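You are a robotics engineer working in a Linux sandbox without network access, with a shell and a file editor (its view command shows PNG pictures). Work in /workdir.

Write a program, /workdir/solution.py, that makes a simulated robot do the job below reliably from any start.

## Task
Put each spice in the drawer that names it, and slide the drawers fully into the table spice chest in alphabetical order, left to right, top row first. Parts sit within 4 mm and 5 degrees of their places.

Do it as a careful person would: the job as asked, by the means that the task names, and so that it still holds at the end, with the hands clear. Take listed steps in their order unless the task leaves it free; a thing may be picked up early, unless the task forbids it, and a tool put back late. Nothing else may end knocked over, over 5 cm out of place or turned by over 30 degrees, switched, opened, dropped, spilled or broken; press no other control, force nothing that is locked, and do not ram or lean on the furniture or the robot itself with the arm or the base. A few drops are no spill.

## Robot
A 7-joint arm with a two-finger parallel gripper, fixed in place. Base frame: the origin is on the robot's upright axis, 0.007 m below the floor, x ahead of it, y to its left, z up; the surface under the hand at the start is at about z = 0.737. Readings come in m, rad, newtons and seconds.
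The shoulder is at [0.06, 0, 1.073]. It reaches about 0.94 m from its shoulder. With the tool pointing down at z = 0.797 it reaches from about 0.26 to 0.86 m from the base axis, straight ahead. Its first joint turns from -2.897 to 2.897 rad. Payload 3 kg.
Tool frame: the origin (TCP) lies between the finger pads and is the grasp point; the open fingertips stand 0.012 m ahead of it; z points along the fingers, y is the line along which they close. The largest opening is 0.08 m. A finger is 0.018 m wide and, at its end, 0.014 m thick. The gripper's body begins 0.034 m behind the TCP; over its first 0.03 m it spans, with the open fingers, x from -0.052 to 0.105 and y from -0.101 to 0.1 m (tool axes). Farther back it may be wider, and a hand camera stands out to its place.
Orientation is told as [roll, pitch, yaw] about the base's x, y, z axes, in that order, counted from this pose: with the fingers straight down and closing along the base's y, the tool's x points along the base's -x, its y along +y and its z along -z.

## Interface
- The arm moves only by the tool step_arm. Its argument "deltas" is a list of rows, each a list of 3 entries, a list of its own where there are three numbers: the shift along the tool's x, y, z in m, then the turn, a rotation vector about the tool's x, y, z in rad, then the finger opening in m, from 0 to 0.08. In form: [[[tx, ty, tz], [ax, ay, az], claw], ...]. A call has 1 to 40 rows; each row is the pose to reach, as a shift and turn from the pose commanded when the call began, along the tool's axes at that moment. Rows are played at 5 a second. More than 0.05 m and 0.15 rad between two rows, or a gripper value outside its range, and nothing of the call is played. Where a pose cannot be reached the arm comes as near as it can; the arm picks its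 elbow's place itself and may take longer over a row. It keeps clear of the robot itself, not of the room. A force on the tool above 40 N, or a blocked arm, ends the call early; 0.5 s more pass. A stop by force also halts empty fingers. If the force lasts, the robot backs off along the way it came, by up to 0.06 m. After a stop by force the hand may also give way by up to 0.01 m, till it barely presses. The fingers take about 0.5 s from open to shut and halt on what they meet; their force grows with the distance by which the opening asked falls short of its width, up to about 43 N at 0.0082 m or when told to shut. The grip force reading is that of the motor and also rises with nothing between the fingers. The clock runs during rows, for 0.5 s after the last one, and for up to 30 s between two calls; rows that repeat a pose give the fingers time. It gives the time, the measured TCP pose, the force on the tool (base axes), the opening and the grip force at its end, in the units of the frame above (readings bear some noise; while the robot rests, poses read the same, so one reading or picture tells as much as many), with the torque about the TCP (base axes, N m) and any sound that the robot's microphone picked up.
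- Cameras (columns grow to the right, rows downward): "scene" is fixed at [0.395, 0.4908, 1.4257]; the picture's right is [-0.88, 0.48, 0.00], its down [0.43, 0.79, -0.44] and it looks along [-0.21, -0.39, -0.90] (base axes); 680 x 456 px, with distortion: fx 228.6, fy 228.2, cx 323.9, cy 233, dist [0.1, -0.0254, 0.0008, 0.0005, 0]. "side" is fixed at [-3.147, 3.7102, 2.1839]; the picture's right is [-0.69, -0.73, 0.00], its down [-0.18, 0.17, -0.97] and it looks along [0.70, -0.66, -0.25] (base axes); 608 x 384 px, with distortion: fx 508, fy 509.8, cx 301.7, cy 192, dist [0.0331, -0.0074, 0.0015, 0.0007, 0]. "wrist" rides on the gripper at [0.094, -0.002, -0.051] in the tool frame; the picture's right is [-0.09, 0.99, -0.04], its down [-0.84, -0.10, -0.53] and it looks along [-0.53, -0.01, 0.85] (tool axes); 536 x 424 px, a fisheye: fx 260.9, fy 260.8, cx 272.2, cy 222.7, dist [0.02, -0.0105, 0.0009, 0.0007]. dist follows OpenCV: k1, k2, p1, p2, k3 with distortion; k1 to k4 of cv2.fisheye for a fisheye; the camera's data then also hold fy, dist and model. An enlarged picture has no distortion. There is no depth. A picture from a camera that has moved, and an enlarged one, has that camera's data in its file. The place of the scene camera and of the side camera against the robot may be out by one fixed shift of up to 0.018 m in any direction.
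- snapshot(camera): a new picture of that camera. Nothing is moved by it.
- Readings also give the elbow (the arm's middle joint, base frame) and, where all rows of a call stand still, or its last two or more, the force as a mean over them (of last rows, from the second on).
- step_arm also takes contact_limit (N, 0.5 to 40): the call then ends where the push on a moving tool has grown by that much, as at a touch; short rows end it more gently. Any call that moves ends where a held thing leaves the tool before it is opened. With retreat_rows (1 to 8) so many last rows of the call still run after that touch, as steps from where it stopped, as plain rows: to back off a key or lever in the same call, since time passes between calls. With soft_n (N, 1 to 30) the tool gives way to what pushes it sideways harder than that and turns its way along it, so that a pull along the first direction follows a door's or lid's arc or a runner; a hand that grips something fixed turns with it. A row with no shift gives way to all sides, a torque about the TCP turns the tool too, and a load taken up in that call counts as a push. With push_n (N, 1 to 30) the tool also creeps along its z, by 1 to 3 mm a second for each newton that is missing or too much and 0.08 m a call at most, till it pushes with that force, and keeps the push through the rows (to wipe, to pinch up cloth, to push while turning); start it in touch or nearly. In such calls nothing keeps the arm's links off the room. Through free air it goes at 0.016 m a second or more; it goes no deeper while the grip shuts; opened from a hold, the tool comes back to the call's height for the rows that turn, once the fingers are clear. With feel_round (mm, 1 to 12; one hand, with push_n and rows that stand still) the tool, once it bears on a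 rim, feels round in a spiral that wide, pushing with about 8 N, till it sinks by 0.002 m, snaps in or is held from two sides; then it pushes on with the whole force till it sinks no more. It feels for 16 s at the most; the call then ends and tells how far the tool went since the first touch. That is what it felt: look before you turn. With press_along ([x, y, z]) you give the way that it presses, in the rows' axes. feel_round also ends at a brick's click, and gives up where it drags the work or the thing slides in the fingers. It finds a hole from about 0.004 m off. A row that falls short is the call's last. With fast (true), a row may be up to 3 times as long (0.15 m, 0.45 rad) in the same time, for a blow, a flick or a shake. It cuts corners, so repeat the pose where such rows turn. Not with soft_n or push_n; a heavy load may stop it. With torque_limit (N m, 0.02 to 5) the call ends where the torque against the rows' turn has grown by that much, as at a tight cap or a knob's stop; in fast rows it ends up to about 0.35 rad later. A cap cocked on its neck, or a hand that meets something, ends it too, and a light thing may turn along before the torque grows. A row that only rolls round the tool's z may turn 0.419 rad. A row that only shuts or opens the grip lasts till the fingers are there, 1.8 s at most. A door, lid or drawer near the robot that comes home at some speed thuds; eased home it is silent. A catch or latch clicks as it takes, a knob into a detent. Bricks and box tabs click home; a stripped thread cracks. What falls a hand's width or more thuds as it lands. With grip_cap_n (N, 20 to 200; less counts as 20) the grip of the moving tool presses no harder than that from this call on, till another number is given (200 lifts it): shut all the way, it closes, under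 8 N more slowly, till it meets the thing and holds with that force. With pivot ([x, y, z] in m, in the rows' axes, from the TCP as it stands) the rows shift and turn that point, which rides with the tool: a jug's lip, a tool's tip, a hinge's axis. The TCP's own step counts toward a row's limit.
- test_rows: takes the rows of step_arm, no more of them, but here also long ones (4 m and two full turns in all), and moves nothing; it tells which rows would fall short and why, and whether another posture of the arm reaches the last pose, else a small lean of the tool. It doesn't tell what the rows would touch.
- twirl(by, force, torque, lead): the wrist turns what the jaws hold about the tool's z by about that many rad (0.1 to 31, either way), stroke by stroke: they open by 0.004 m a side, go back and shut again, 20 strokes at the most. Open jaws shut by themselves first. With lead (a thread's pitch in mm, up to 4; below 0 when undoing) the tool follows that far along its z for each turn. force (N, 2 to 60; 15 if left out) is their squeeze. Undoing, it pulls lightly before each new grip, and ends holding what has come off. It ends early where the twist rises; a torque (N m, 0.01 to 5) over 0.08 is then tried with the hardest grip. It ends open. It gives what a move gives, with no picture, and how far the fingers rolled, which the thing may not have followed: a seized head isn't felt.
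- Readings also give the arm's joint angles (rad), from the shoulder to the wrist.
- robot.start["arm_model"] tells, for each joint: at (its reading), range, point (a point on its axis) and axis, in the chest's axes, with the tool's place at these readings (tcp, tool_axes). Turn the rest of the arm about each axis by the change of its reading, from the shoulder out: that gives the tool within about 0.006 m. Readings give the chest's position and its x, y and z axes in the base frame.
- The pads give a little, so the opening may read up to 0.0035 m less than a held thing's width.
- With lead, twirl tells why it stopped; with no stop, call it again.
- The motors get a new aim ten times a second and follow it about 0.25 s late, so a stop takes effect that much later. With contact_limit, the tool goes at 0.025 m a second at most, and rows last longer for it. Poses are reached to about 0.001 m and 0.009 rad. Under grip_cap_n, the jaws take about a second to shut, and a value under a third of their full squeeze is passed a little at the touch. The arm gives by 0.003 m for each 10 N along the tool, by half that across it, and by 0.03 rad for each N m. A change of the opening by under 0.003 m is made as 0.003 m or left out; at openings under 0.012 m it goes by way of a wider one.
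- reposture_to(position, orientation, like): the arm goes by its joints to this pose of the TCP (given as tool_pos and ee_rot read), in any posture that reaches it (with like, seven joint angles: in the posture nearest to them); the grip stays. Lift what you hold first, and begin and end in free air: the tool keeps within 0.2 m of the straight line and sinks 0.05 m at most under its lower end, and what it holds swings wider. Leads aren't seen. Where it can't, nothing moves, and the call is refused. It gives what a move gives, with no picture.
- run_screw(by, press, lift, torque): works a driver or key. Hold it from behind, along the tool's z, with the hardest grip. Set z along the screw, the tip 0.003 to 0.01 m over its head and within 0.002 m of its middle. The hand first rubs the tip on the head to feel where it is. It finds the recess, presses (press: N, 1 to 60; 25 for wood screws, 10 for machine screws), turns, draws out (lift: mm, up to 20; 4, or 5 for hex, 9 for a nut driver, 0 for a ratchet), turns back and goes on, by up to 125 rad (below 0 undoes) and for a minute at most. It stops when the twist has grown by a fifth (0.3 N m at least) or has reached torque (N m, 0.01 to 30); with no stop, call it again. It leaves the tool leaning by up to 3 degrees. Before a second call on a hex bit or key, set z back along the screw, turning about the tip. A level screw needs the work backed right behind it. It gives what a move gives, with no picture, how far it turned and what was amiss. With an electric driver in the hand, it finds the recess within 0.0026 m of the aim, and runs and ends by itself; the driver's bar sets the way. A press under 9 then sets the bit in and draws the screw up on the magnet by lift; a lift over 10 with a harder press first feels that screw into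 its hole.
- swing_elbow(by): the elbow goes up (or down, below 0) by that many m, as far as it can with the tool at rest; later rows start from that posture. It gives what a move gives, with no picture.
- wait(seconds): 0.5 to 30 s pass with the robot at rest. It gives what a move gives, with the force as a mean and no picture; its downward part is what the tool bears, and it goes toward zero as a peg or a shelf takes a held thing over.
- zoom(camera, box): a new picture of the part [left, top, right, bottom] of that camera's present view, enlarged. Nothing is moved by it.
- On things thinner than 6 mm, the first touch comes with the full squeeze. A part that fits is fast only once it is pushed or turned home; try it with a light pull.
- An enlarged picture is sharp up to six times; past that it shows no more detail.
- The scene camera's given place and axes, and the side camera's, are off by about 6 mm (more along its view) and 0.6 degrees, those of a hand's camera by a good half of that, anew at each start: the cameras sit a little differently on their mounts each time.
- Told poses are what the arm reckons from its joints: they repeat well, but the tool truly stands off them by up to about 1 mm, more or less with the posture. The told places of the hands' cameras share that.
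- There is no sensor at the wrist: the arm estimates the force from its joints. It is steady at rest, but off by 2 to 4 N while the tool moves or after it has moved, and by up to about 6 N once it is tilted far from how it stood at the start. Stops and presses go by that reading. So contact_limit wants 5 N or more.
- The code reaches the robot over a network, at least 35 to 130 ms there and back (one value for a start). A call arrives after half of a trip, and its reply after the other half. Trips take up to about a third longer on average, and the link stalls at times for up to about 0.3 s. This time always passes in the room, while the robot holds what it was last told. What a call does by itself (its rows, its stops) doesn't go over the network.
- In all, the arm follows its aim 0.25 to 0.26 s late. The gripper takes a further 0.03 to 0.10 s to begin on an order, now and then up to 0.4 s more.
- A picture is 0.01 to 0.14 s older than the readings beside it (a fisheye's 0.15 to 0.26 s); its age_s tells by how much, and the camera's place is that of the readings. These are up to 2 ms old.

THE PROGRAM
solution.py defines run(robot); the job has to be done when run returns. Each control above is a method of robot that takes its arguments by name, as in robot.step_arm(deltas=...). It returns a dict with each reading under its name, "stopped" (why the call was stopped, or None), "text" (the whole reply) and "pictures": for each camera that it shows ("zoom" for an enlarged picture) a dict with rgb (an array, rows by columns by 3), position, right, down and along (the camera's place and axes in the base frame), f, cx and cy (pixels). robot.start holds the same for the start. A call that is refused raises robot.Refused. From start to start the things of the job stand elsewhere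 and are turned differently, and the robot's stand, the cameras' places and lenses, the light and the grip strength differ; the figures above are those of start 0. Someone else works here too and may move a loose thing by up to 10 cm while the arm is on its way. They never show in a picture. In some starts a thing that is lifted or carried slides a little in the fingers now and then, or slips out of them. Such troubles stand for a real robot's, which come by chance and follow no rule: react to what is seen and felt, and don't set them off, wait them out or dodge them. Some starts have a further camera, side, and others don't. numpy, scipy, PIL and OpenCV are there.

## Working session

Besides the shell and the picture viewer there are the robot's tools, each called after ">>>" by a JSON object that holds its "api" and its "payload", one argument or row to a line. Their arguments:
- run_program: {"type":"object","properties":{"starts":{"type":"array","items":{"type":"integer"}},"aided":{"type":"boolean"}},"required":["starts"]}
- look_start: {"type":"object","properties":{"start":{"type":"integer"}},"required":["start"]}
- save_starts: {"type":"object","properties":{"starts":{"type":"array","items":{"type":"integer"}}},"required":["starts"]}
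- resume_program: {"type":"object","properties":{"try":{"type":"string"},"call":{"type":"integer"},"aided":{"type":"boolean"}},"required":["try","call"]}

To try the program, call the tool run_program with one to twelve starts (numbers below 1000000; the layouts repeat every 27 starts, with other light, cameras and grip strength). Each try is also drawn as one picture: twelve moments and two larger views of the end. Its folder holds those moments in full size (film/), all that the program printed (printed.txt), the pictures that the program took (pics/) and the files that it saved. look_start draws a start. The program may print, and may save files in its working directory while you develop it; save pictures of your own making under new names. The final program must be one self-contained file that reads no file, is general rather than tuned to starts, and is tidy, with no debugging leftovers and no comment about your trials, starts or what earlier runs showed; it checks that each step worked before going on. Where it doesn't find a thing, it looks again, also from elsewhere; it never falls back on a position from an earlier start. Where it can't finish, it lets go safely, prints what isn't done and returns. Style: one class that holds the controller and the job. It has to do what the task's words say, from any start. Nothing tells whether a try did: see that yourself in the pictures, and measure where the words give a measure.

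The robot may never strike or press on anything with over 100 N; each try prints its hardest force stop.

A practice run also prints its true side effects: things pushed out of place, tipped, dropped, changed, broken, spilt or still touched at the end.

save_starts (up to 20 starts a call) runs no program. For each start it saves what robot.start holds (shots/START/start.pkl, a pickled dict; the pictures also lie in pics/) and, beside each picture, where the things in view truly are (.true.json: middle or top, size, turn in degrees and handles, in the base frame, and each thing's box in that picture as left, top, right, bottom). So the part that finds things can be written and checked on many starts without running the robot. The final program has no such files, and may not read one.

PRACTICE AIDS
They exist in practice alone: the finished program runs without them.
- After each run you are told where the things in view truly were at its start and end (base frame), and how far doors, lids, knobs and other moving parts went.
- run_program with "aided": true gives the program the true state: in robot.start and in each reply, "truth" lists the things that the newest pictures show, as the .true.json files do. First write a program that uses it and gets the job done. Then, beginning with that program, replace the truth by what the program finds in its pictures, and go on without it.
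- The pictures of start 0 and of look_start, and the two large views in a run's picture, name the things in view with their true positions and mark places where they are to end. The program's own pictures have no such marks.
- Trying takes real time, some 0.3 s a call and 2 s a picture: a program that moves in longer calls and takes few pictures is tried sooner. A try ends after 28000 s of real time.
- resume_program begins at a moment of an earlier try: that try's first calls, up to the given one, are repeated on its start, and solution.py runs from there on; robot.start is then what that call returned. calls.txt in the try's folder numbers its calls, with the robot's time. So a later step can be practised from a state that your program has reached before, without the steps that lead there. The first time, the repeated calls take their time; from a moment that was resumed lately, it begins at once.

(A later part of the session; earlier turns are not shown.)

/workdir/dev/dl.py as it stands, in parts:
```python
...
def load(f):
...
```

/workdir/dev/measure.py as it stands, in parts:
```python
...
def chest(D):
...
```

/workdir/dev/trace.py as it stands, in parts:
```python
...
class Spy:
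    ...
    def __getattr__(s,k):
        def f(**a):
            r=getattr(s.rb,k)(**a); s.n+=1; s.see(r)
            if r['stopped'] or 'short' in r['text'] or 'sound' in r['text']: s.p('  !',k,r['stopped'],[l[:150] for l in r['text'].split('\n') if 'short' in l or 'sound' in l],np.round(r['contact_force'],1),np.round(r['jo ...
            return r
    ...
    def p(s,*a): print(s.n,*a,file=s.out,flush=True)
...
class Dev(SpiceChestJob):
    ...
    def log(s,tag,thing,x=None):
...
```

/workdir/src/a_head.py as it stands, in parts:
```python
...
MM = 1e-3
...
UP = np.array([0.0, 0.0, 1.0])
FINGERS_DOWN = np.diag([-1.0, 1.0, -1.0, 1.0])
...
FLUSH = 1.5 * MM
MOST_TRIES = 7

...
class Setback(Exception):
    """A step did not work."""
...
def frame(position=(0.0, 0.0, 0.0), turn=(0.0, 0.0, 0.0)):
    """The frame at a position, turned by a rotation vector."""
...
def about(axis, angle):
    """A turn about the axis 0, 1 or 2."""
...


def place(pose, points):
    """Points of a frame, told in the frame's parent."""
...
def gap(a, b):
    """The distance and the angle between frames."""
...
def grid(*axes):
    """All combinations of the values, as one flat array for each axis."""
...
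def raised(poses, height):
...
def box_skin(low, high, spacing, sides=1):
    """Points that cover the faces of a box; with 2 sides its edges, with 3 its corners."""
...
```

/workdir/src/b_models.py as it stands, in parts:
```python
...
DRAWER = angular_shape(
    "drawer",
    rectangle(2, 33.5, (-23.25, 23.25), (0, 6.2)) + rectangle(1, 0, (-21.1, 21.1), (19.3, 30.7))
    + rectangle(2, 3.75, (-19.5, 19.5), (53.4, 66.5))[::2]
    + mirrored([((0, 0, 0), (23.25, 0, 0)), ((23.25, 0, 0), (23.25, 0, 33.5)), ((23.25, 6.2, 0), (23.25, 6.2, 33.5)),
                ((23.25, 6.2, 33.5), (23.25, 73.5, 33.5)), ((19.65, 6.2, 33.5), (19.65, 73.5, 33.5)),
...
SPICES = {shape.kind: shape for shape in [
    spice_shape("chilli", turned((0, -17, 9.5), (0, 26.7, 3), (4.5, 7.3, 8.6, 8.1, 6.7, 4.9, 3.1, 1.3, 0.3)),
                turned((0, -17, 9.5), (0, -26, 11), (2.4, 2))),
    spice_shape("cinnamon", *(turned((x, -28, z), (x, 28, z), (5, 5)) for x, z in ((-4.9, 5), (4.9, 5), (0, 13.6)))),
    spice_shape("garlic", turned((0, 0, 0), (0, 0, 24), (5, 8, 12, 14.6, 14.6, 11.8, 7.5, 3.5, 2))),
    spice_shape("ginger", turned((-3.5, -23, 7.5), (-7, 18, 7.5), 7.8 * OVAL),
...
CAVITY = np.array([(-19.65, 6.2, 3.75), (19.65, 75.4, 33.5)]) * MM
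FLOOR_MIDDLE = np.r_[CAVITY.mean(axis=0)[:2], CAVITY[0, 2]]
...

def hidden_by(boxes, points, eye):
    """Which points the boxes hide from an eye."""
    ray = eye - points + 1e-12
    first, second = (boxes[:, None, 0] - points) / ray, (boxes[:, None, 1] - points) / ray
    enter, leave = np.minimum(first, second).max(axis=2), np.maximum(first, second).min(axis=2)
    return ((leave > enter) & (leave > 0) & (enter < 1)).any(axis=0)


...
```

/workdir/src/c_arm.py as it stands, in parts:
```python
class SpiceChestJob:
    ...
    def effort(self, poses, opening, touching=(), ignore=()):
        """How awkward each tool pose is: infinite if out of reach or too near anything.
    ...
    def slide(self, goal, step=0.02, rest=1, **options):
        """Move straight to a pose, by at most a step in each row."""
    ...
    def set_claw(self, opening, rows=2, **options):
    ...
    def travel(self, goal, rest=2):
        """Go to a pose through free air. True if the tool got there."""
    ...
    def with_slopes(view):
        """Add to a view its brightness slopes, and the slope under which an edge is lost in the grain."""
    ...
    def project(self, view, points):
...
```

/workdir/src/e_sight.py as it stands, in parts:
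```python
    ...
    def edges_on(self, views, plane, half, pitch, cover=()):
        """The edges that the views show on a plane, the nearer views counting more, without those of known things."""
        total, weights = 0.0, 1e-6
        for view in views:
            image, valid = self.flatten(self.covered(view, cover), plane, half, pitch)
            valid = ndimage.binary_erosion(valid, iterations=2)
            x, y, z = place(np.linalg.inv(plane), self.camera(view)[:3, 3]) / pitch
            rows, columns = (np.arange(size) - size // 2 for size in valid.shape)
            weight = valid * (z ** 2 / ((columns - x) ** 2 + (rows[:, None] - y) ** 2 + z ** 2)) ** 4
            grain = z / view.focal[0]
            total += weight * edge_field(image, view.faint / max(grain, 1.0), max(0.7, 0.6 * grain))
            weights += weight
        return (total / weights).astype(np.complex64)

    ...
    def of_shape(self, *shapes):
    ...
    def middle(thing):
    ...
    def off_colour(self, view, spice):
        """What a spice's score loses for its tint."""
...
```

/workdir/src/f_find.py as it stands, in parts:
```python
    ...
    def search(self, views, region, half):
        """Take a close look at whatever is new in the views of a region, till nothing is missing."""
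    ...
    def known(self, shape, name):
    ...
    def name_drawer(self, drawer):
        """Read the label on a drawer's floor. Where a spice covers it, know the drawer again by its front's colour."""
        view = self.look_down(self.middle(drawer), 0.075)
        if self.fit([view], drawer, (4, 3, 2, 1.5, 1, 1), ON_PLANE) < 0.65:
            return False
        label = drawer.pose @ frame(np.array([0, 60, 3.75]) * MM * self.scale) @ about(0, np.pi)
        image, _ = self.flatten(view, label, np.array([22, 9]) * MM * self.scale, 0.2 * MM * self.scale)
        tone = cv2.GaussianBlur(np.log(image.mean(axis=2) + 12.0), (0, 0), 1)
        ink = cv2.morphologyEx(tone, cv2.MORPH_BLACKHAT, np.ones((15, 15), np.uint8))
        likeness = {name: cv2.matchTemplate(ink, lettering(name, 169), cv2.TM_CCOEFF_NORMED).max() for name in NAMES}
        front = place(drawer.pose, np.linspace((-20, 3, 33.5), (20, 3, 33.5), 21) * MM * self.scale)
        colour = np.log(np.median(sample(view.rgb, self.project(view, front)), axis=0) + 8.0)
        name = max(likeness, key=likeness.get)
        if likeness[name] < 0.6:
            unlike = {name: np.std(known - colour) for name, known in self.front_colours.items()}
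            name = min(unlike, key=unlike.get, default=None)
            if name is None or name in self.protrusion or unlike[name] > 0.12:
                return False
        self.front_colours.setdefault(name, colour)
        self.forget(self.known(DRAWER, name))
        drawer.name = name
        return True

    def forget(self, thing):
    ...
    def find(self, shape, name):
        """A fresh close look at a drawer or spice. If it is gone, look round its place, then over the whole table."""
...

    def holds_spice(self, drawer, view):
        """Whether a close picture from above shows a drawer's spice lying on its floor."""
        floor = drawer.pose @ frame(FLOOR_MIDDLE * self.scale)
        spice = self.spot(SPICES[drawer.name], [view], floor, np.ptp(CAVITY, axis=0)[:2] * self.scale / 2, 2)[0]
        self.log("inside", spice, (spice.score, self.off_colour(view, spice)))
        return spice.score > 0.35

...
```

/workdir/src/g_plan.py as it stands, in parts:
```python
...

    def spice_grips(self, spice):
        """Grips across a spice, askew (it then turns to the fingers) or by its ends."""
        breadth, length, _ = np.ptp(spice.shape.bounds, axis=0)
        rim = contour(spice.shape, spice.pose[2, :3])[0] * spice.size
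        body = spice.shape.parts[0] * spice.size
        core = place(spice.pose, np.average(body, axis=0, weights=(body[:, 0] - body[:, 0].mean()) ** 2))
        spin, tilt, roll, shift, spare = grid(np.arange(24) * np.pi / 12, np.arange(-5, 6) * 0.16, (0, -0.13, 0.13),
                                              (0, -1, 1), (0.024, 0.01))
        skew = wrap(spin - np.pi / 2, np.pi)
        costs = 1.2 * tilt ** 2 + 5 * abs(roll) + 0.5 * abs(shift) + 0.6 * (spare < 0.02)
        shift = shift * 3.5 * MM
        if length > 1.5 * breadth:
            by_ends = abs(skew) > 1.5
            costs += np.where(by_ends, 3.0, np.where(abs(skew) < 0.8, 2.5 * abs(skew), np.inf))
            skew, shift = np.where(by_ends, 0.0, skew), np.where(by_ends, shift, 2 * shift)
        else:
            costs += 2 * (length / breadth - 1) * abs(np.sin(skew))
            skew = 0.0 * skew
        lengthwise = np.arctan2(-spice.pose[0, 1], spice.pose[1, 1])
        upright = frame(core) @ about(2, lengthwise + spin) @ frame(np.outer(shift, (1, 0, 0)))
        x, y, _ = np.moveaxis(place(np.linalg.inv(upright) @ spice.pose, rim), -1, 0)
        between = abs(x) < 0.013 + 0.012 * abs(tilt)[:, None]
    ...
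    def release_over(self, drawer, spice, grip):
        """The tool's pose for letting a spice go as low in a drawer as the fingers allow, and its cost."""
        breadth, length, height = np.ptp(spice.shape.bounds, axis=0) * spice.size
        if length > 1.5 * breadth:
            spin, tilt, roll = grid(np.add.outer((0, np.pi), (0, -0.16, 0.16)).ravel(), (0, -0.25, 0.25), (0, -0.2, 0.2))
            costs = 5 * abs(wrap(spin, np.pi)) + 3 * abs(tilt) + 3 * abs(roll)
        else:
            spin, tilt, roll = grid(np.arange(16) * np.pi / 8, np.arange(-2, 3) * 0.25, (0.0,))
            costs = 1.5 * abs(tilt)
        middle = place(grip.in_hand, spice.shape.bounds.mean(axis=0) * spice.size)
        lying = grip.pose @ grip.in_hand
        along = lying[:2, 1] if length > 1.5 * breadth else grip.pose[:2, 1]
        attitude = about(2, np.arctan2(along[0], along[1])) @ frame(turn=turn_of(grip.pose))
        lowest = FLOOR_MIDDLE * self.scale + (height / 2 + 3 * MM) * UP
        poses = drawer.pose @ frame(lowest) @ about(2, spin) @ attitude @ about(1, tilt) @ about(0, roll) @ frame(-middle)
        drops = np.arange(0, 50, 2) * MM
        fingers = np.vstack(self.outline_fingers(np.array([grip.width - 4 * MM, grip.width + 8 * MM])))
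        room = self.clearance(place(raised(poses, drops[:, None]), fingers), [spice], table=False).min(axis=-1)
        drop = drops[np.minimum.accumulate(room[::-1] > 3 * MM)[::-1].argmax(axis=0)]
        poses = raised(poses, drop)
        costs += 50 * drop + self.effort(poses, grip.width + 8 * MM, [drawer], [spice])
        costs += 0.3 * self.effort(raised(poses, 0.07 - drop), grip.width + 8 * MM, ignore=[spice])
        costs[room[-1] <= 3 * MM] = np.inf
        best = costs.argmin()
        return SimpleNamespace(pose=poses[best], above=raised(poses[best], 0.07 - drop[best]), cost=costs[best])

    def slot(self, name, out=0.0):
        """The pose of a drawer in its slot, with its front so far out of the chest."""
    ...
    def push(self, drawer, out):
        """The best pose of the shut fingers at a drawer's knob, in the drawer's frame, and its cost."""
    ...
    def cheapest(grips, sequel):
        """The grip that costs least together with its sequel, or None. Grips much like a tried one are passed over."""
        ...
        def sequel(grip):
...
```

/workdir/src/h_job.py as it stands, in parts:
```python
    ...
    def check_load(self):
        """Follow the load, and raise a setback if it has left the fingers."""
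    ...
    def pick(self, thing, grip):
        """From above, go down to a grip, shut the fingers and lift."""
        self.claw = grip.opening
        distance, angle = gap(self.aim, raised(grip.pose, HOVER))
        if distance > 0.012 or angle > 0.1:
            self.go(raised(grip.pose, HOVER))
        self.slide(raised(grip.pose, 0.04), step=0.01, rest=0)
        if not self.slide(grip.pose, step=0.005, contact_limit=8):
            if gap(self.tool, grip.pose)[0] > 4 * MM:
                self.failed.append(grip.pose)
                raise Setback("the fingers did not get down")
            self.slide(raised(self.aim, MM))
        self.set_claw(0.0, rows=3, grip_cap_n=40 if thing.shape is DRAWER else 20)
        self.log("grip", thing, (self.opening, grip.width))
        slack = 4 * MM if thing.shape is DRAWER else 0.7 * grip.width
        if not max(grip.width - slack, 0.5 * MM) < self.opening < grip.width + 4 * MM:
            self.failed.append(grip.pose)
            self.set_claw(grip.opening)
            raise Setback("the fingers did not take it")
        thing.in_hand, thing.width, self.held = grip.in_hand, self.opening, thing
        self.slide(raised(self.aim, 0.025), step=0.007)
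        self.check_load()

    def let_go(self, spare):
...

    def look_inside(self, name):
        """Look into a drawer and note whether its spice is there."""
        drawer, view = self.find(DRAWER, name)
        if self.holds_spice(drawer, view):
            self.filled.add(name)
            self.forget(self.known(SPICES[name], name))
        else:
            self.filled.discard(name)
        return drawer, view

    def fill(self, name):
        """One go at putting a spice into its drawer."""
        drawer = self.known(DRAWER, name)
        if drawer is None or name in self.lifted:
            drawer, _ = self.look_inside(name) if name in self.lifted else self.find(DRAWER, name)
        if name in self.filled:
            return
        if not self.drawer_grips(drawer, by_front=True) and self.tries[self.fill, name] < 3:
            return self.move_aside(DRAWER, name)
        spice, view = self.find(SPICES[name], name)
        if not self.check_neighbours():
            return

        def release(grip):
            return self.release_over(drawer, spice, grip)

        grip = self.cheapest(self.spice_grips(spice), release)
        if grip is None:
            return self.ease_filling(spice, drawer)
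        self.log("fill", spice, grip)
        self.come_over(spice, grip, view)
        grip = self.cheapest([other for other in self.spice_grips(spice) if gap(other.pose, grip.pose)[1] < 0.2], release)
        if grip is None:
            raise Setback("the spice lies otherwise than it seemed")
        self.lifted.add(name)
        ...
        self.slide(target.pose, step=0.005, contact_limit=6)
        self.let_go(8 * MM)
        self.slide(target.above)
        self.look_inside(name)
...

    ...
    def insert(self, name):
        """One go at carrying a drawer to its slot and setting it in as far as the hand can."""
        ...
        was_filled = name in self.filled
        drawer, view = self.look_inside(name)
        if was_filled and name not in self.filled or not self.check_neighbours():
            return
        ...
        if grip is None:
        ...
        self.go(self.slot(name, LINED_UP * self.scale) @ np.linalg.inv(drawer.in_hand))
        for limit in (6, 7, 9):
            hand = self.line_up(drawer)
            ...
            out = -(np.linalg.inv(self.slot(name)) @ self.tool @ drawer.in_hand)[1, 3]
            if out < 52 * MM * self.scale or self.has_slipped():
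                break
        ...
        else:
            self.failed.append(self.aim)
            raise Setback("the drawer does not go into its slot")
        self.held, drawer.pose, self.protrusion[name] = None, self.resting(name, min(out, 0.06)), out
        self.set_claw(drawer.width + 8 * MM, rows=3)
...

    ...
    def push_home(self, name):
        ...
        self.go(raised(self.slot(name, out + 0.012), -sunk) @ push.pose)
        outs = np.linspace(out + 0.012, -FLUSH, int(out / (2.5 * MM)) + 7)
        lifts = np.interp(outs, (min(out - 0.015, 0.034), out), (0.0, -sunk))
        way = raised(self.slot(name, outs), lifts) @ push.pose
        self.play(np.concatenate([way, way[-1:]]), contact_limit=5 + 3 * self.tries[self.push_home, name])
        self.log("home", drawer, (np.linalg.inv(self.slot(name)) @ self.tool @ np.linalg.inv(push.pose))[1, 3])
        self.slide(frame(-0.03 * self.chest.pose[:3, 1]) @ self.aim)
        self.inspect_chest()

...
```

```bash
cd /workdir && cat > dev/ed.py <<'E'
def sub(f,a,b):
    f='/workdir/'+f; s=open(f).read(); assert s.count(a)>=1,(f,a); open(f,'w').write(s.replace(a,b,1))
def method(f,name,new):
    """replace a whole method"""
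    import re
    f='/workdir/'+f; s=open(f).read(); i=s.index(f'    def {name}(')
    m=re.search(r'\n\n(?=    (def |# |@))|\n*\Z',s[i:]); open(f,'w').write(s[:i]+new.strip('\n')+s[i+m.start():])
E
python - <<'E'
import sys; sys.path.insert(0,'dev')
from ed import *
method('src/f_find.py','holds_spice','''
    def spice_inside(self, drawer, view):
        """A drawer's spice as it best fits on its floor in a close picture from above, with the room at its ends."""
        cavity, free = CAVITY * self.scale, np.zeros_like(view.free)
        corners = self.project(view, place(drawer.pose, box_skin(*cavity, 1)))
        cv2.fillConvexPoly(free, cv2.convexHull(corners.astype(np.int32)), 1)
        brightened = SimpleNamespace(**{**vars(view), "rgb": np.sqrt(view.rgb * np.float32(255)), "free": free})
        found = self.spot(SPICES[drawer.name], [self.with_slopes(brightened)],
                          drawer.pose @ frame(FLOOR_MIDDLE * self.scale), np.ptp(cavity, axis=0)[:2] / 2, 3)
        for spice in found:
            body = place(np.linalg.inv(drawer.pose) @ spice.pose, np.vstack(spice.shape.parts) * spice.size)
            side_room, spice.end_room, _ = np.minimum(body - cavity[0], cavity[1] - body).min(axis=0)
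            spice.score += 50 * min(min(side_room, spice.end_room) + 2 * MM, 0) - self.off_colour(view, spice) / 2
        spice = max(found, key=lambda thing: thing.score)
        self.log("inside", spice, (spice.score, self.off_colour(view, spice), spice.end_room))
        return spice
''')
sub('src/e_sight.py','''        total, weights = 0.0, 1e-6
''','''        if not views:
            raise Setback("the camera can't get over the place")
        total, weights = 0.0, 1e-6
''')
sub('src/f_find.py','''        drawer.name = name
        return True
''','''        self.filled.discard(name)
        drawer.name = name
        return True
''')
method('src/h_job.py','look_inside','''
    def look_inside(self, name):
        """Look into a drawer, and note it as filled if its spice lies on its floor."""
        for _ in range(3):
            drawer, view = self.find(DRAWER, name)
            spice = self.spice_inside(drawer, view)
            if spice.score > 0.5 and spice.end_room > MM or not is_long(spice.shape) or not self.settle(drawer):
                break
        if spice.score > 0.4:
            self.filled.add(name)
            self.forget(self.known(SPICES[name], name))

    def settle(self, drawer):
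        """Pinch just above each end of a drawer, and draw in a spice that leans on the rim. True if there was one."""
        flip, tilt = grid((0, np.pi), np.arange(-4, 5) * 0.15)
        for end, inwards in zip(CAVITY[:, 1] * self.scale, (1, -1)):
            spot = frame((0, end + inwards * 4 * MM, CAVITY[1, 2] * self.scale + 14 * MM))
            poses = drawer.pose @ spot @ about(2, np.pi / 2 + flip) @ about(1, tilt) @ FINGERS_DOWN
            costs = self.effort(poses, 0.06, [drawer], self.of_shape(SPICES[drawer.name])) + 3 * tilt ** 2
            self.claw, pose = 0.06, poses[costs.argmin()]
            if not np.isfinite(costs.min()) or not self.travel(raised(pose, 0.04)):
                continue
            self.slide(pose, step=0.005, contact_limit=6)
            self.set_claw(0.0, rows=3, grip_cap_n=20)
            caught = MM < self.opening < 0.04
            self.log("pinch", drawer, self.opening)
            if caught:
                self.slide(frame(0.03 * inwards * drawer.pose[:3, 1] + 2 * MM * UP) @ self.aim, step=0.003)
            self.set_claw(0.06)
            self.slide(raised(self.aim, 0.04))
            if caught:
                return True
        return False
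''')
sub('src/h_job.py','''        drawer = self.known(DRAWER, name)
        if drawer is None or name in self.lifted:
            drawer, _ = self.look_inside(name) if name in self.lifted else self.find(DRAWER, name)
        if name in self.filled:
            return
''','''        drawer = self.known(DRAWER, name) or self.find(DRAWER, name)[0]
        spice = self.known(SPICES[name], name)
        if name in self.lifted and (spice is None or np.linalg.norm(self.middle(spice) - self.middle(drawer)) < 0.1):
            self.look_inside(name)
            drawer = self.known(DRAWER, name)
        if name in self.filled:
            return
''')
sub('src/h_job.py','''        drawer, view = self.look_inside(name)
''','''        drawer, view = self.find(DRAWER, name)
''')
sub('src/h_job.py','for limit in (6, 7, 9):','for limit in (6, 7, 8):')
sub('src/h_job.py','if out < 52 * MM * self.scale or','if out < grip.sequel.out + 1.5 * MM or')
sub('src/h_job.py','''            self.failed.append(self.aim)
''','''            self.failed.append(self.aim)
            self.filled.discard(name)
''')
sub('src/h_job.py','-FLUSH, int(out','-MM, int(out')
sub('src/h_job.py','contact_limit=5 + 3 * self.tries[self.push_home, name])','contact_limit=7)')
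sub('src/h_job.py','self.slide(frame(-0.03 * self.chest.pose[:3, 1]) @ self.aim)','self.slide(self.slot(name, out + 0.012) @ push.pose)')
sub('src/h_job.py','slack = 4 * MM if thing.shape is DRAWER else 0.7 * grip.width','slack = 4 * MM if thing.shape is DRAWER else 7 * MM + 0.04 * gap(grip.pose @ grip.in_hand, thing.pose)[1]')
sub('src/h_job.py','grip = self.cheapest(self.spice_grips(spice), release)','grip = self.cheapest(self.spice_grips(spice, SQUARE), release)')
sub('src/h_job.py','''        grip = self.cheapest([other for other in self.spice_grips(spice) if gap(other.pose, grip.pose)[1] < 0.2], release)
''','''        alike = [other for other in self.spice_grips(spice, SQUARE) if gap(other.pose, grip.pose)[1] < 0.2]
        grip = self.cheapest(alike, release)
''')
sub('src/g_plan.py','def spice_grips(self, spice):','def spice_grips(self, spice, most_skew=0.8):')
sub('src/g_plan.py','abs(skew) < 0.8,','abs(skew) < most_skew,')
sub('src/g_plan.py','        if length > 1.5 * breadth:\n            by_ends','        if is_long(spice.shape):\n            by_ends')
sub('src/g_plan.py','''        breadth, length, height = np.ptp(spice.shape.bounds, axis=0) * spice.size
        if length > 1.5 * breadth:''','''        height = np.ptp(spice.shape.bounds[:, 2]) * self.scale
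        if is_long(spice.shape):''')
sub('src/g_plan.py','if length > 1.5 * breadth else','if is_long(spice.shape) else')
sub('src/a_head.py','MOST_TRIES','SQUARE = 0.3\nMOST_TRIES')
sub('src/b_models.py','def hidden_by','''def is_long(shape):
    breadth, length, _ = np.ptp(shape.bounds, axis=0)
    return length > 1.5 * breadth


def hidden_by''')
sub('src/h_job.py','''        self.let_go(8 * MM)
        self.slide(target.above)''','''        self.log("release", spice, self.check_load())
        self.let_go(8 * MM)
        self.slide(target.above)''')
sub('dev/trace.py',"s.p('  !',k,r['stopped'],","s.p('  !',k,str(r['stopped']).replace('the force on the tool changed by as much as was asked','CONTACT').split('; the commanded')[0],round(r['opening'],4),")
E
bash dev/build.sh dev/trace.py && python -c "import solution"
```

```text
(no output)
```

>>> {"api": "run_program", "payload": {
  "starts": [0,1,2,4,5,6,7,8],
  "aided": true
}}

```text
start 0: the program ran to its end; ended at 856 s after 411 calls; force stops 0; side effects: none; picture: runs/014_start0/film.png
truly, at the start (base frame, m): chilli spice drawer middle [0.344, 0.567, 0.754], turned 82.0 degrees; dried chilli middle [0.454, 0.614, 0.754], turned 141.0 degrees; cinnamon spice drawer middle [0.86, 0.078, 0.754], turned 148.0 degrees; cinnamon bundle middle [0.605, 0.319, 0.746], turned -80.0 degrees; garlic spice drawer middle [0.495, 0.357, 0.754], turned 170.0 degrees; small garlic bulb middle [0.774, 0.02, 0.75], turned -132.0 degrees; ginger spice drawer middle [0.279, 0.393, 0.754], turned -90.0 degrees; ginger root middle [0.564, 0.411, 0.744], turned -27.0 degrees; nutmeg spice drawer middle [0.646, 0.119, 0.754], turned -107.0 degrees; large nutmeg middle [0.6, 0.59, 0.746],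 turned -153.0 degrees; turmeric spice drawer middle [0.518, 0.199, 0.754], turned -105.0 degrees; turmeric finger middle [0.829, 0.182, 0.744], turned -138.0 degrees
truly, at the end (base frame, m): chilli spice drawer middle [0.623, 0.481, 0.829], turned -46.0 degrees; cinnamon spice drawer middle [0.661, 0.441, 0.829], turned -46.0 degrees; garlic spice drawer middle [0.7, 0.4, 0.829], turned -46.0 degrees; ginger spice drawer middle [0.622, 0.482, 0.786], turned -46.0 degrees; nutmeg spice drawer middle [0.662, 0.441, 0.786], turned -46.0 degrees; turmeric spice drawer middle [0.7, 0.401, 0.786], turned -46.0 degrees; table spice chest middle [0.669, 0.448, 0.798], turned -46.0 degrees
cinnamon: the chest is not where it was
cinnamon: the drawer does not go into its slot
cpu 102

start 1: the program ran to its end; ended at 878 s after 380 calls; force stops 0; side effects: none; picture: runs/014_start1/film.png
truly, at the start (base frame, m): chilli spice drawer middle [0.544, -0.129, 0.751], turned 54.0 degrees; dried chilli middle [0.751, 0.559, 0.751], turned -7.0 degrees; cinnamon spice drawer middle [0.476, 0.702, 0.751], turned 136.0 degrees; cinnamon bundle middle [0.798, 0.192, 0.754], turned 70.0 degrees; garlic spice drawer middle [0.524, 0.263, 0.751], turned 144.0 degrees; small garlic bulb middle [0.687, -0.074, 0.747], turned -45.0 degrees; ginger spice drawer middle [0.399, 0.493, 0.751], turned 59.0 degrees; ginger root middle [0.64, 0.604, 0.752], turned 61.0 degrees; nutmeg spice drawer middle [0.547, 0.503, 0.751], turned 27.0 degrees; large nutmeg middle [0.566, 0.382, 0.744], turned 48.0 degrees; turmeric spice drawer middle [0.5, 0.034, 0.751], turned 180.0 degrees; turmeric finger middle [0.641, 0.084, 0.742], turned 159.0 degrees; table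 spice chest middle [0.72, 0.334, 0.794], turned -135.0 degrees
truly, at the end (base frame, m): chilli spice drawer middle [0.753, 0.381, 0.825], turned -135.0 degrees; cinnamon spice drawer middle [0.713, 0.342, 0.825], turned -135.0 degrees; garlic spice drawer middle [0.674, 0.302, 0.825], turned -135.0 degrees; ginger spice drawer middle [0.752, 0.38, 0.783], turned -135.0 degrees; nutmeg spice drawer middle [0.713, 0.341, 0.783], turned -135.0 degrees; turmeric spice drawer middle [0.674, 0.302, 0.783], turned -135.0 degrees; table spice chest middle [0.72, 0.334, 0.794], turned -135.0 degrees
cpu 94

start 2: the program ran to its end; ended at 992 s after 483 calls; force stops 0; side effects: none; picture: runs/014_start2/film.png
truly, at the start (base frame, m): chilli spice drawer middle [0.791, 0.395, 0.75], turned -160.0 degrees; dried chilli middle [0.8, 0.202, 0.751], turned -158.0 degrees; cinnamon spice drawer middle [0.439, -0.316, 0.75], turned -164.0 degrees; cinnamon bundle middle [0.711, -0.339, 0.753], turned -171.0 degrees; garlic spice drawer middle [0.535, 0.252, 0.75], turned -168.0 degrees; small garlic bulb middle [0.804, -0.218, 0.746], turned -178.0 degrees; ginger spice drawer middle [0.539, -0.176, 0.75], turned -94.0 degrees; ginger root middle [0.517, 0.084, 0.741], turned 97.0 degrees; nutmeg spice drawer middle [0.533, 0.0, 0.75], turned 142.0 degrees; large nutmeg middle [0.603, 0.399, 0.743], turned -141.0 degrees; turmeric spice drawer middle [0.543, -0.491, 0.75], turned 162.0 degrees; turmeric finger middle [0.568, -0.117, 0.74], turned -131.0 degrees
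truly, at the end (base frame, m): chilli spice drawer middle [0.675, -0.041, 0.827], turned -44.0 degrees; cinnamon spice drawer middle [0.463, -0.316, 0.75], turned -128.0 degrees; cinnamon bundle middle [0.471, -0.319, 0.747], turned -134.0 degrees; garlic spice drawer middle [0.758, -0.12, 0.827], turned -44.0 degrees; ginger spice drawer middle [0.675, -0.041, 0.784], turned -44.0 degrees; nutmeg spice drawer middle [0.717, -0.08, 0.784], turned -44.0 degrees; turmeric spice drawer middle [0.759, -0.12, 0.784], turned -44.0 degrees; table spice chest middle [0.725, -0.073, 0.795], turned -44.0 degrees
cinnamon: the chest is not where it was
cinnamon: the chest is not where it was
cinnamon: the chest is not where it was
cinnamon: the chest is not where it was
cinnamon: the chest is not where it was
cinnamon: the chest is not where it was
cinnamon: the chest is not where it was
Not done: insert the cinnamon drawer
cpu 96

start 4: the program ran to its end; ended at 822 s after 395 calls; force stops 0; side effects: none; picture: runs/014_start4/film.png
truly, at the start (base frame, m): chilli spice drawer middle [0.569, 0.369, 0.739], turned 73.0 degrees; dried chilli middle [0.846, 0.218, 0.739], turned -90.0 degrees; cinnamon spice drawer middle [0.516, 0.0, 0.739], turned 153.0 degrees; cinnamon bundle middle [0.683, -0.403, 0.732], turned 83.0 degrees; garlic spice drawer middle [0.524, -0.118, 0.739], turned 71.0 degrees; ginger spice drawer middle [0.388, -0.39, 0.739], turned 169.0 degrees; ginger root middle [0.679, 0.381, 0.73], turned 145.0 degrees; nutmeg spice drawer middle [0.644, -0.196, 0.739], turned -137.0 degrees; large nutmeg middle [0.796, 0.07, 0.732], turned 132.0 degrees; turmeric spice drawer middle [0.589, 0.193, 0.739], turned 103.0 degrees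; turmeric finger middle [0.721, -0.193, 0.739], turned -118.0 degrees
truly, at the end (base frame, m): chilli spice drawer middle [0.696, 0.047, 0.814], turned -88.0 degrees; cinnamon spice drawer middle [0.698, -0.008, 0.814], turned -88.0 degrees; garlic spice drawer middle [0.699, -0.064, 0.814], turned -88.0 degrees; ginger spice drawer middle [0.696, 0.048, 0.771], turned -88.0 degrees; nutmeg spice drawer middle [0.698, -0.009, 0.771], turned -88.0 degrees; turmeric spice drawer middle [0.699, -0.063, 0.771], turned -88.0 degrees; table spice chest middle [0.708, -0.008, 0.783], turned -88.0 degrees
garlic: there is no way to take hold of it
garlic: there is no way to take hold of it
garlic: there is no way to take hold of it
garlic: there is no way to take hold of it
garlic: there is no way to take hold of it
garlic: there is no way to take hold of it
garlic: there is no way to take hold of it
Not done: fill the garlic drawer
cpu 87

start 5: the program ran to its end; ended at 771 s after 377 calls; force stops 0; side effects: none; picture: runs/014_start5/film.png
truly, at the start (base frame, m): chilli spice drawer middle [0.5, 0.516, 0.754], turned -56.0 degrees; dried chilli middle [0.71, 0.422, 0.754], turned 82.0 degrees; cinnamon spice drawer middle [0.501, 0.036, 0.754], turned 137.0 degrees; cinnamon bundle middle [0.83, -0.227, 0.746], turned -77.0 degrees; garlic spice drawer middle [0.375, 0.521, 0.754], turned -103.0 degrees; small garlic bulb middle [0.574, 0.217, 0.75], turned 101.0 degrees; ginger spice drawer middle [0.508, -0.107, 0.754], turned 105.0 degrees; ginger root middle [0.757, 0.532, 0.744], turned -153.0 degrees; nutmeg spice drawer middle [0.645, -0.105, 0.754], turned 9.0 degrees; large nutmeg middle [0.651, 0.491, 0.757],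 turned 22.0 degrees; turmeric spice drawer middle [0.548, 0.309, 0.754], turned -13.0 degrees; turmeric finger middle [0.655, 0.055, 0.744], turned -92.0 degrees; table spice chest middle [0.731, 0.181, 0.797], turned -36.0 degrees; beech spice board middle [0.782, -0.1, 0.742], turned -78.0 degrees
truly, at the end (base frame, m): chilli spice drawer middle [0.68, 0.207, 0.829], turned -36.0 degrees; cinnamon spice drawer middle [0.726, 0.173, 0.829], turned -36.0 degrees; garlic spice drawer middle [0.77, 0.14, 0.829], turned -36.0 degrees; ginger spice drawer middle [0.68, 0.206, 0.786], turned -36.0 degrees; nutmeg spice drawer middle [0.725, 0.173, 0.786], turned -36.0 degrees; turmeric spice drawer middle [0.77, 0.14, 0.786], turned -36.0 degrees; table spice chest middle [0.731, 0.181, 0.797], turned -36.0 degrees
cpu 90

start 6: the program ran to its end; ended at 778 s after 361 calls; force stops 0; side effects: none; picture: runs/014_start6/film.png
truly, at the start (base frame, m): chilli spice drawer middle [0.496, -0.356, 0.744], turned -161.0 degrees; dried chilli middle [0.781, 0.212, 0.743], turned 150.0 degrees; cinnamon spice drawer middle [0.527, -0.01, 0.744], turned 91.0 degrees; cinnamon bundle middle [0.626, -0.266, 0.746], turned -142.0 degrees; garlic spice drawer middle [0.519, 0.348, 0.744], turned -111.0 degrees; small garlic bulb middle [0.668, -0.318, 0.749], turned 110.0 degrees; ginger spice drawer middle [0.598, 0.124, 0.744], turned -83.0 degrees; ginger root middle [0.783, 0.399, 0.735], turned -90.0 degrees; nutmeg spice drawer middle [0.532, 0.214, 0.744], turned 82.0 degrees; large nutmeg middle [0.541, 0.05, 0.736], turned 142.0 degrees; turmeric spice drawer middle [0.379, -0.089, 0.744], turned -95.0 degrees; turmeric finger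 middle [0.785, -0.174, 0.734], turned -87.0 degrees; table spice chest middle [0.702, -0.014, 0.79], turned -139.0 degrees
truly, at the end (base frame, m): chilli spice drawer middle [0.738, 0.032, 0.823], turned -139.0 degrees; cinnamon spice drawer middle [0.695, -0.006, 0.823], turned -139.0 degrees; garlic spice drawer middle [0.65, -0.044, 0.823], turned -139.0 degrees; ginger spice drawer middle [0.739, 0.033, 0.778], turned -139.0 degrees; nutmeg spice drawer middle [0.695, -0.005, 0.778], turned -139.0 degrees; turmeric spice drawer middle [0.651, -0.044, 0.778], turned -139.0 degrees; table spice chest middle [0.702, -0.014, 0.79], turned -139.0 degrees
cpu 107

start 7: the program crashed; ended at 1096 s after 725 calls; force stops 0; side effects: none; picture: runs/014_start7/film.png
truly, at the start (base frame, m): chilli spice drawer middle [0.579, -0.078, 0.749], turned -18.0 degrees; dried chilli middle [0.725, 0.528, 0.747], turned -107.0 degrees; cinnamon spice drawer middle [0.368, 0.075, 0.749], turned -6.0 degrees; cinnamon bundle middle [0.577, 0.154, 0.741], turned 21.0 degrees; garlic spice drawer middle [0.568, 0.42, 0.749], turned -153.0 degrees; small garlic bulb middle [0.784, -0.048, 0.744], turned 131.0 degrees; ginger spice drawer middle [0.493, 0.081, 0.749], turned 107.0 degrees; ginger root middle [0.526, 0.636, 0.739], turned -150.0 degrees; nutmeg spice drawer middle [0.48, 0.546, 0.749], turned 106.0 degrees; large nutmeg middle [0.755, 0.359, 0.741], turned 156.0 degrees; turmeric spice drawer middle [0.484, 0.363, 0.749], turned 156.0 degrees; turmeric finger middle [0.48, -0.096, 0.739], turned 13.0 degrees; table spice chest middle [0.679, 0.274, 0.792], turned -50.0 degrees
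truly, at the end (base frame, m): chilli spice drawer middle [0.636, 0.31, 0.823], turned -50.0 degrees; cinnamon spice drawer middle [0.672, 0.267, 0.823], turned -50.0 degrees; garlic spice drawer middle [0.708, 0.225, 0.823], turned -50.0 degrees; ginger spice drawer middle [0.636, 0.311, 0.781], turned -50.0 degrees; nutmeg spice drawer middle [0.636, 0.238, 0.78], turned -50.0 degrees; large nutmeg middle [0.644, 0.242, 0.776], turned -144.0 degrees; turmeric spice drawer middle [0.484, 0.363, 0.749], turned 156.0 degrees; turmeric finger middle [0.481, 0.355, 0.743], turned -24.0 degrees; beech spice board middle [0.695, 0.002, 0.736], turned -91.0 degrees; table spice chest middle [0.68, 0.274, 0.792], turned -50.0 degrees
cinnamon: the chest is not where it was
nutmeg: the camera can't get over the place
cpu 105
Traceback (most recent call last):
  File "solution.py", line 1654, in run
    try: j.run()
         ~~~~~^^
  File "solution.py", line 1608, in run
    action(name)
    ~~~~~~^^^^^^
  File "solution.py", line 1578, in push_home
    push = self.push(drawer, out)
  File "solution.py", line 1252, in push
    costs = np.max([self.effort(self.slot(drawer.name, distance) @ poses, 0.0, ignore=[drawer])
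                                          ^^^^^^^^^^^
AttributeError: 'NoneType' object has no attribute 'name'

start 8: the program ran to its end; ended at 739 s after 357 calls; force stops 0; side effects: none; picture: runs/014_start8/film.png
truly, at the start (base frame, m): chilli spice drawer middle [0.595, -0.289, 0.748], turned -99.0 degrees; dried chilli middle [0.833, 0.28, 0.748], turned 153.0 degrees; cinnamon spice drawer middle [0.605, -0.185, 0.748], turned -117.0 degrees; cinnamon bundle middle [0.78, -0.146, 0.746], turned -174.0 degrees; garlic spice drawer middle [0.623, 0.371, 0.748], turned -72.0 degrees; small garlic bulb middle [0.615, 0.099, 0.744], turned 129.0 degrees; ginger spice drawer middle [0.408, 0.073, 0.748], turned -42.0 degrees; ginger root middle [0.564, 0.476, 0.739], turned 159.0 degrees; nutmeg spice drawer middle [0.628, 0.234, 0.748], turned 122.0 degrees; large nutmeg middle [0.53, 0.082, 0.741], turned 148.0 degrees; turmeric spice drawer middle [0.457, -0.296, 0.748], turned -103.0 degrees; turmeric finger middle [0.497, -0.144, 0.738], turned 5.0 degrees
truly, at the end (base frame, m): chilli spice drawer middle [0.75, 0.052, 0.824], turned -150.0 degrees; cinnamon spice drawer middle [0.7, 0.023, 0.824], turned -150.0 degrees; garlic spice drawer middle [0.651, -0.005, 0.824], turned -150.0 degrees; ginger spice drawer middle [0.749, 0.051, 0.781], turned -150.0 degrees; nutmeg spice drawer middle [0.7, 0.023, 0.781], turned -150.0 degrees; turmeric spice drawer middle [0.651, -0.005, 0.781], turned -150.0 degrees; table spice chest middle [0.706, 0.014, 0.792], turned -150.0 degrees
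ginger: the arm did not get there
cpu 81
```

```bash
cd /workdir && for s in 0 1 2 4 5 6 7 8; do echo "== $s"; grep -E -B1 "SETB" runs/014_start$s/log.txt | grep -v '^--' | cut -c1-210 | head -4; grep -E "!|pinch|aside" runs/014_start$s/log.txt | cut -c1-230 | head -8; done; cat runs/014_*/log.txt | grep -E "release" | awk '{print}' | python -c "
import sys,re,numpy as np
for l in sys.stdin:
    e=np.array(re.search(r'err\[(.*?)\]',l)[1].split(),float)
    if 'chilli' in l: e-=(0,-4.5,1.5)
    if abs(e).max()>3: print(l.strip())"
```

```text
== 0
211 refit None  0.0 err[-0.   0.5 -0.8] yaw-0.3 tilt0.0/0 age0 
211 SETBACK the chest is not where it was
247   ! step_arm stopped in row 11: CONTACT 0.0474 [] [-1.   1.2 -4.4] [ 0.84  0.61 -0.18  1.98  0.55  0.24 -0.57]
248 SETBACK the drawer does not go into its slot
235   ! step_arm stopped in row 3: CONTACT 0.0474 [] [-2.2 -0.3  0.4] [ 0.78  0.54 -0.11  2.12  0.64  0.13 -0.67]
241   ! step_arm stopped in row 3: CONTACT 0.0474 [] [-0.5  1.1 -0.9] [ 0.89  0.57 -0.25  2.04  0.51  0.32 -0.52]
247   ! step_arm stopped in row 11: CONTACT 0.0474 [] [-1.   1.2 -4.4] [ 0.84  0.61 -0.18  1.98  0.55  0.24 -0.57]
314   ! step_arm stopped in row 20: CONTACT 0.0 [] [-2.1  2.3 -1.6] [ 0.4   0.76  0.28  1.7   1.89 -0.06 -2.12]
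344   ! step_arm stopped in row 24: CONTACT 0.0 [] [-2.1  1.8 -0.9] [ 0.74  0.82 -0.21  1.89 -0.95 -0.26 -2.26]
375   ! step_arm stopped in row 26: CONTACT 0.0 [] [-1.9  2.4 -0.8] [ 0.49  0.81 -0.    1.91 -0.76 -0.22 -2.62]
405   ! step_arm stopped in row 26: CONTACT 0.0 [] [-0.5  2.4 -0.7] [ 0.14  0.9   0.44  1.96  0.2  -0.32 -0.65]
== 1
70   ! step_arm stopped in row 10: CONTACT 0.0436 [] [ 0.7 -0.2  2. ] [ 0.83  1.55 -0.47  0.59  1.41  0.5   1.77]
87 aside cinnamon D cost0.8+2.5 lean0.30 q7 -2.8 r0.82 w47 out0 err[-1.2 -0.7  0. ] yaw0.1 tilt0.0/0 age0 
== 2
235 refit None  0.3422 err[ 0.3 -0.9  0.1] yaw0.3 tilt0.0/0 age63 
235 SETBACK the chest is not where it was
256 refit None  0.3698 err[-0.5  0.7 -0.7] yaw0.2 tilt0.0/0 age84 
256 SETBACK the chest is not where it was
62 aside chilli D cost2.1+2.4 lean0.30 q7 0.1 r0.82 w4 out0 err[ 1.  -0.6  0.4] yaw-0.2 tilt0.0/0 age0 
145 aside nutmeg D cost0.7+2.1 lean0.10 q7 -1.1 r0.46 w49 out0 err[0.7 0.  0.4] yaw-0.1 tilt0.0/0 age16 
218   ! step_arm stopped in row 21: CONTACT 0.0 [] [-4.2  1.7  2.2] [ 0.52  0.59 -0.71  2.13  1.29  0.71 -1.97]
== 4
96 inside None  [0.5897, 0.0731, 0.0048] err[-0.8 -0.5 -0.5] yaw-0.0 tilt0.0/0 age0 
101 SETBACK there is no way to take hold of it
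107 SETBACK there is no way to take hold of it
113 SETBACK there is no way to take hold of it
249   ! step_arm stopped in row 20: CONTACT 0.0 [] [1.4 0.5 0.2] [ 0.03  0.57  0.12  2.02  2.05 -0.11 -2.  ]
319 aside nutmeg D cost0.6+1.4 lean0.00 q7 0.5 r0.63 w47 out0 err[ 0.8 -0.8  0.2] yaw-0.5 tilt0.0/0 age0 
== 5
192 pinch turmeric D 0.0 err[ 0.7 -0.8  0.2] yaw-0.5 tilt0.0/0 age0 
197 pinch turmeric D 0.0 err[ 0.7 -0.8  0.2] yaw-0.5 tilt0.0/0 age0 
286   ! step_arm stopped in row 20: CONTACT 0.0 [] [-2.1 -3.1 -2. ] [-0.6   0.84  0.71  1.92 -0.26  0.27 -0.84]
== 6
278   ! step_arm stopped in row 25: CONTACT 0.0 [] [2.2 3.1 1.4] [-0.31  0.81  0.56  1.88 -1.55  0.83 -0.97]
306   ! step_arm stopped in row 24: CONTACT 0.0 [] [ 3.4  1.6 -1.4] [ 1.07  0.97 -0.87  2.2  -0.06  0.03  1.44]
316 aside turmeric D cost0.4+1.8 lean0.00 q7 -0.2 r0.33 w49 out0 err[ 0.4 -0.5  0.1] yaw-0.2 tilt0.0/0 age0 
324   ! step_arm stopped in row 8: CONTACT 0.0494 [] [1.1 1.8 3. ] [ 0.04  0.53 -0.4   2.43  0.74  0.29 -0.99]
355   ! step_arm stopped in row 24: CONTACT 0.0 [] [ 3.3  3.  -1.4] [ 1.46  1.43 -1.05  2.2   1.6   0.38  0.24]
== 7
230 refit None  0.1546 err[-0.6  0.5 -0.2] yaw-0.1 tilt0.0/0 age0 
230 SETBACK the chest is not where it was
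724   ! step_arm None 0.0551 ['out of reach, approached as far as the arm can: row 1 (row 1: joint 6, 7 at its end (1 is at the shoulder); short by 0.01 m and 0.035 rad)'] [ 0.8 -0.9 -2.3] [ 1.22  0.53 -1.48  2
724 SETBACK the camera can't get over the place
81 pinch chilli D 0.0 err[-0.2  0.1  0. ] yaw0.2 tilt0.0/0 age0 
86 pinch chilli D 0.0 err[-0.2  0.1  0. ] yaw0.2 tilt0.0/0 age0 
108 pinch cinnamon D 0.0 err[-0.  -0.5  0. ] yaw0.4 tilt0.0/0 age0 
113 pinch cinnamon D 0.0 err[-0.  -0.5  0. ] yaw0.4 tilt0.0/0 age0 
263   ! step_arm stopped in row 20: CONTACT 0.0 [] [-1.3 -0.8  0.5] [ 0.15  0.56  0.35  2.14  1.08 -0.05 -1.37]
347   ! step_arm None 0.0551 ['out of reach, approached as far as the arm can: row 8 (row 8: joint 5, 6 at its end (1 is at the shoulder); short by 0.003 m and 0.052 rad)'] [ 1.   0.3 -1.2] [ 0.66  0.72 -0.35  1.69 -2.85 -0.57  0.
348   ! step_arm None 0.0551 ['out of reach, approached as far as the arm can: row 2 (row 2: joint 5, 6 at its end (1 is at the shoulder); short by 0.027 m and 0.017 rad)'] [ 0.   1.1 -2.6] [ 0.67  0.68 -0.36  1.72 -2.85 -0.57  0.
349   ! step_arm None 0.0551 ['out of reach, approached as far as the arm can: row 2 (row 2: joint 5, 6 at its end (1 is at the shoulder); short by 0.024 m and 0.017 rad)'] [ 1.5  0.4 -2.1] [ 0.68  0.65 -0.37  1.74 -2.86 -0.56  0.
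== 8
263   ! step_arm None 0.0701 ["out of reach, approached as far as the arm can: row 1 (row 1: the arm would meet the robot's body; short by 0.01 m and 0.0 rad)"] [-2.7  0.1  2.2] [ 1.26 -0.27 -1.45  3.01 -0.66  
263 SETBACK the arm did not get there
261   ! step_arm None 0.0701 ["out of reach, approached as far as the arm can: row 11 (row 11: the arm would meet the robot's body; short by 0.026 m and 0.0 rad)"] [-2.6  0.2  2.5] [ 1.26 -0.27 -1.45  3.01 -0.66  0.02 -3.53]
262   ! step_arm None 0.0701 ["out of reach, approached as far as the arm can: row 1 (row 1: the arm would meet the robot's body; short by 0.005 m and 0.0 rad)"] [-2.7  0.   2.2] [ 1.26 -0.27 -1.45  3.01 -0.66  0.02 -3.52]
263   ! step_arm None 0.0701 ["out of reach, approached as far as the arm can: row 1 (row 1: the arm would meet the robot's body; short by 0.01 m and 0.0 rad)"] [-2.7  0.1  2.2] [ 1.26 -0.27 -1.45  3.01 -0.66  0.02 -3.52]
149 release ginger  None err[-2.   5.4  1.3] yaw-3.2 tilt5.4/0 age0
102 release cinnamon  None err[-254.2   90.3   29.5] yaw-172.8 tilt3.3/0 age6
139 release ginger  None err[-260.6  -49.9   10.2] yaw-11.2 tilt5.9/0 age10
168 release nutmeg  None err[   4.3 -329.8   18.4] yaw125.2 tilt5.7/0 age4
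185 release turmeric  None err[  87.4 -372.7   47. ] yaw112.4 tilt10.9/0 age13
75 release chilli  None err[-0.2 -2.1  5.1] yaw-0.5 tilt4.8/9 age0
126 release ginger  None err[-0.6  3.5  0.7] yaw4.2 tilt8.6/0 age0
101 release cinnamon  None err[-0.4  3.3  0.8] yaw-0.7 tilt2.3/0 age0
```

```bash
cd /workdir && grep -l test_rows runs/*/solution.py | head; grep -h -i -E "would|posture" runs/00*/printed.txt | cut -c1-330 | sort | uniq | shuf -n 4 --random-source=solution.py; python - <<'E'
import pickle,numpy as np
np.set_printoptions(suppress=True,precision=3,linewidth=200)
for n in (0,1,2,3,9):
    d=pickle.load(open(f'data/{n}.pkl','rb'))['start']; print(np.array(d['joint angles']),d['tool_pos'])
print(d['arm_model'])
E
sed -n '/^22[0-9] \|^23[0-9] \|^24[0-9] /p' runs/014_start0/log.txt | cut -c1-150;  sed -n '/^33[0-9] \|^34[0-6] /p' runs/014_start7/log.txt | cut -c1-150
```

```text
runs/006_start1/solution.py
0.9 {'stopped': None, 'text': 'would fall short: row 3 (row 3: the arm is stretched; short by 0.004 m and 0.0 rad; no clear posture reaches the last pose from here)', 'would fall short': 'row 3 (row 3: the arm is stretched; short by 0.004 m and 0.0 rad; no clear posture reaches the last pose from here)', 'pictures': {}}
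0.92 {'stopped': None, 'text': 'would fall short: row 3 (row 3: the arm is stretched; short by 0.024 m and 0.0 rad; no clear posture reaches the last pose from here)', 'would fall short': 'row 3 (row 3: the arm is stretched; short by 0.024 m and 0.0 rad; no clear posture reaches the last pose from here)', 'pictures': {}}
[ 1.276 -0.501  0.019  2.519  0.01   1.124  1.288] [0.1657, 0.3761, 1.0911]
[ 0.464 -0.349  0.03   2.442  0.01   1.047  0.489] [0.4399, 0.2051, 1.0708]
[ 0.642 -0.258  0.024  2.381  0.009  1.019  0.661] [0.4187, 0.2831, 1.0616]
[-0.106 -0.347 -0.319  2.279 -0.115  1.196 -0.367] [0.4642, -0.2012, 1.1252]
[ 0.152 -0.428 -0.808  2.459 -0.36   1.019 -0.412] [0.3956, -0.2802, 1.0411]
{'at': [0.15167, -0.42813, -0.80739, 2.45934, -0.35989, 1.01892, -0.41277], 'range': [[-2.86234, 2.86234], [-1.72788, 1.72788], [-2.86234, 2.86234], [0.10472, 3.03687], [-2.86234, 2.86234], [-0.57596, 3.12414], [-3.64774, 2.07694]], 'point': [[0.06, 0.0, 0.0], [0.06, 0.0, 0.0], [-0.0697, -0.0198, 0.2875], [-0.0094, -0.0709, 0.3112], [0.3154, -0.245, 0.1752], [0.3154, -0.245, 0.1752], [0.3959, -0.2803, 0.0681]], 'axis': [[0.0, 0.0, 1.0], [-0.151, 0.9885, 0.0], [-0.4104, -0.0627, 0.9098], [0.5453, 0.7828, 0.2999], [0.7794, -0.3417, -0.5251], [0.4017, 0.9158, 0.0002], [-0.0007, 0.0006, -1.0]], 'slides': [False, False, False, False, False, False, False], 'tcp': [0.3958, -0.2802, -0.0319], 'tool_axes': [[-1.0, 0.0006, 0.0007], [0.0006, 1.0, 0.0006], [-0.0007, 0.0006, -1.0]]}
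220 refit None  0.7819 err[-0.1  0.5 -0.8] yaw-0.3 tilt0.0/0 age0 
220 refit chilli D 0.7871 err[-0.3 -0.7 -0. ] yaw-0.3 tilt0.0/0 age0 
220 slots None  {'chi': (-0.1)} err[-0.1  0.5 -0.8] yaw-0.3 tilt0.0/0 age0 
223 shelve cinnamon D cost0.8+0.5 lean0.30 q7 -0.0 r0.58 w47 out31 err[-0.5 -1.   0. ] yaw-0.1 tilt0.2/0 age0 
225 hover cinnamon D 0.7442 err[-0.3 -1.2  0. ] yaw-0.1 tilt0.2/0 age0 
228 grip cinnamon D [0.0474, 0.0473] err[-0.3 -1.2  0. ] yaw-0.1 tilt0.2/0 age0 
231 refit cinnamon D 0.9048 err[-0.3  0.1 -2.5] yaw-0.2 tilt4.5/0 age0 
232 refit None  0.5401 err[-0.2  0.3 -0.1] yaw0.0 tilt0.0/0 age0 
235   ! step_arm stopped in row 3: CONTACT 0.0474 [] [-2.2 -0.3  0.4] [ 0.78  0.54 -0.11  2.12  0.64  0.13 -0.67]
237 refit cinnamon D 0.7618 err[ 1.  -6.9  3.5] yaw-0.2 tilt6.9/5 age0 
238 refit None  0.5688 err[ 0.4 -0.1 -0.9] yaw0.2 tilt0.0/0 age0 
241   ! step_arm stopped in row 3: CONTACT 0.0474 [] [-0.5  1.1 -0.9] [ 0.89  0.57 -0.25  2.04  0.51  0.32 -0.52]
243 refit cinnamon D 0.8828 err[-0.2 -0.4 -2.3] yaw0.0 tilt5.6/2 age0 
244 refit None  0.5367 err[ 0.3  0.6 -1. ] yaw-0.1 tilt0.0/0 age0 
247   ! step_arm stopped in row 11: CONTACT 0.0474 [] [-1.   1.2 -4.4] [ 0.84  0.61 -0.18  1.98  0.55  0.24 -0.57]
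248 SETBACK the drawer does not go into its slot
332 shelve nutmeg D cost1.1+1.4 lean0.40 q7 0.5 r0.71 w47 out45 err[-0.3 -0.1  0. ] yaw-0.2 tilt0.0/0 age0 
334 hover nutmeg D 0.7734 err[-0.3 -0.4  0. ] yaw-0.2 tilt0.0/0 age0 
337 grip nutmeg D [0.0471, 0.047] err[-0.3 -0.4  0. ] yaw-0.2 tilt0.0/0 age0 
341 refit nutmeg D 0.8929 err[-0.   0.4 -0.6] yaw-0.1 tilt0.4/0 age0 
345 in nutmeg D 0.0453 err[-0.  -0.   0.2] yaw-0.1 tilt4.0/4 age0 [ 0.2 -1.  -2. ]
```

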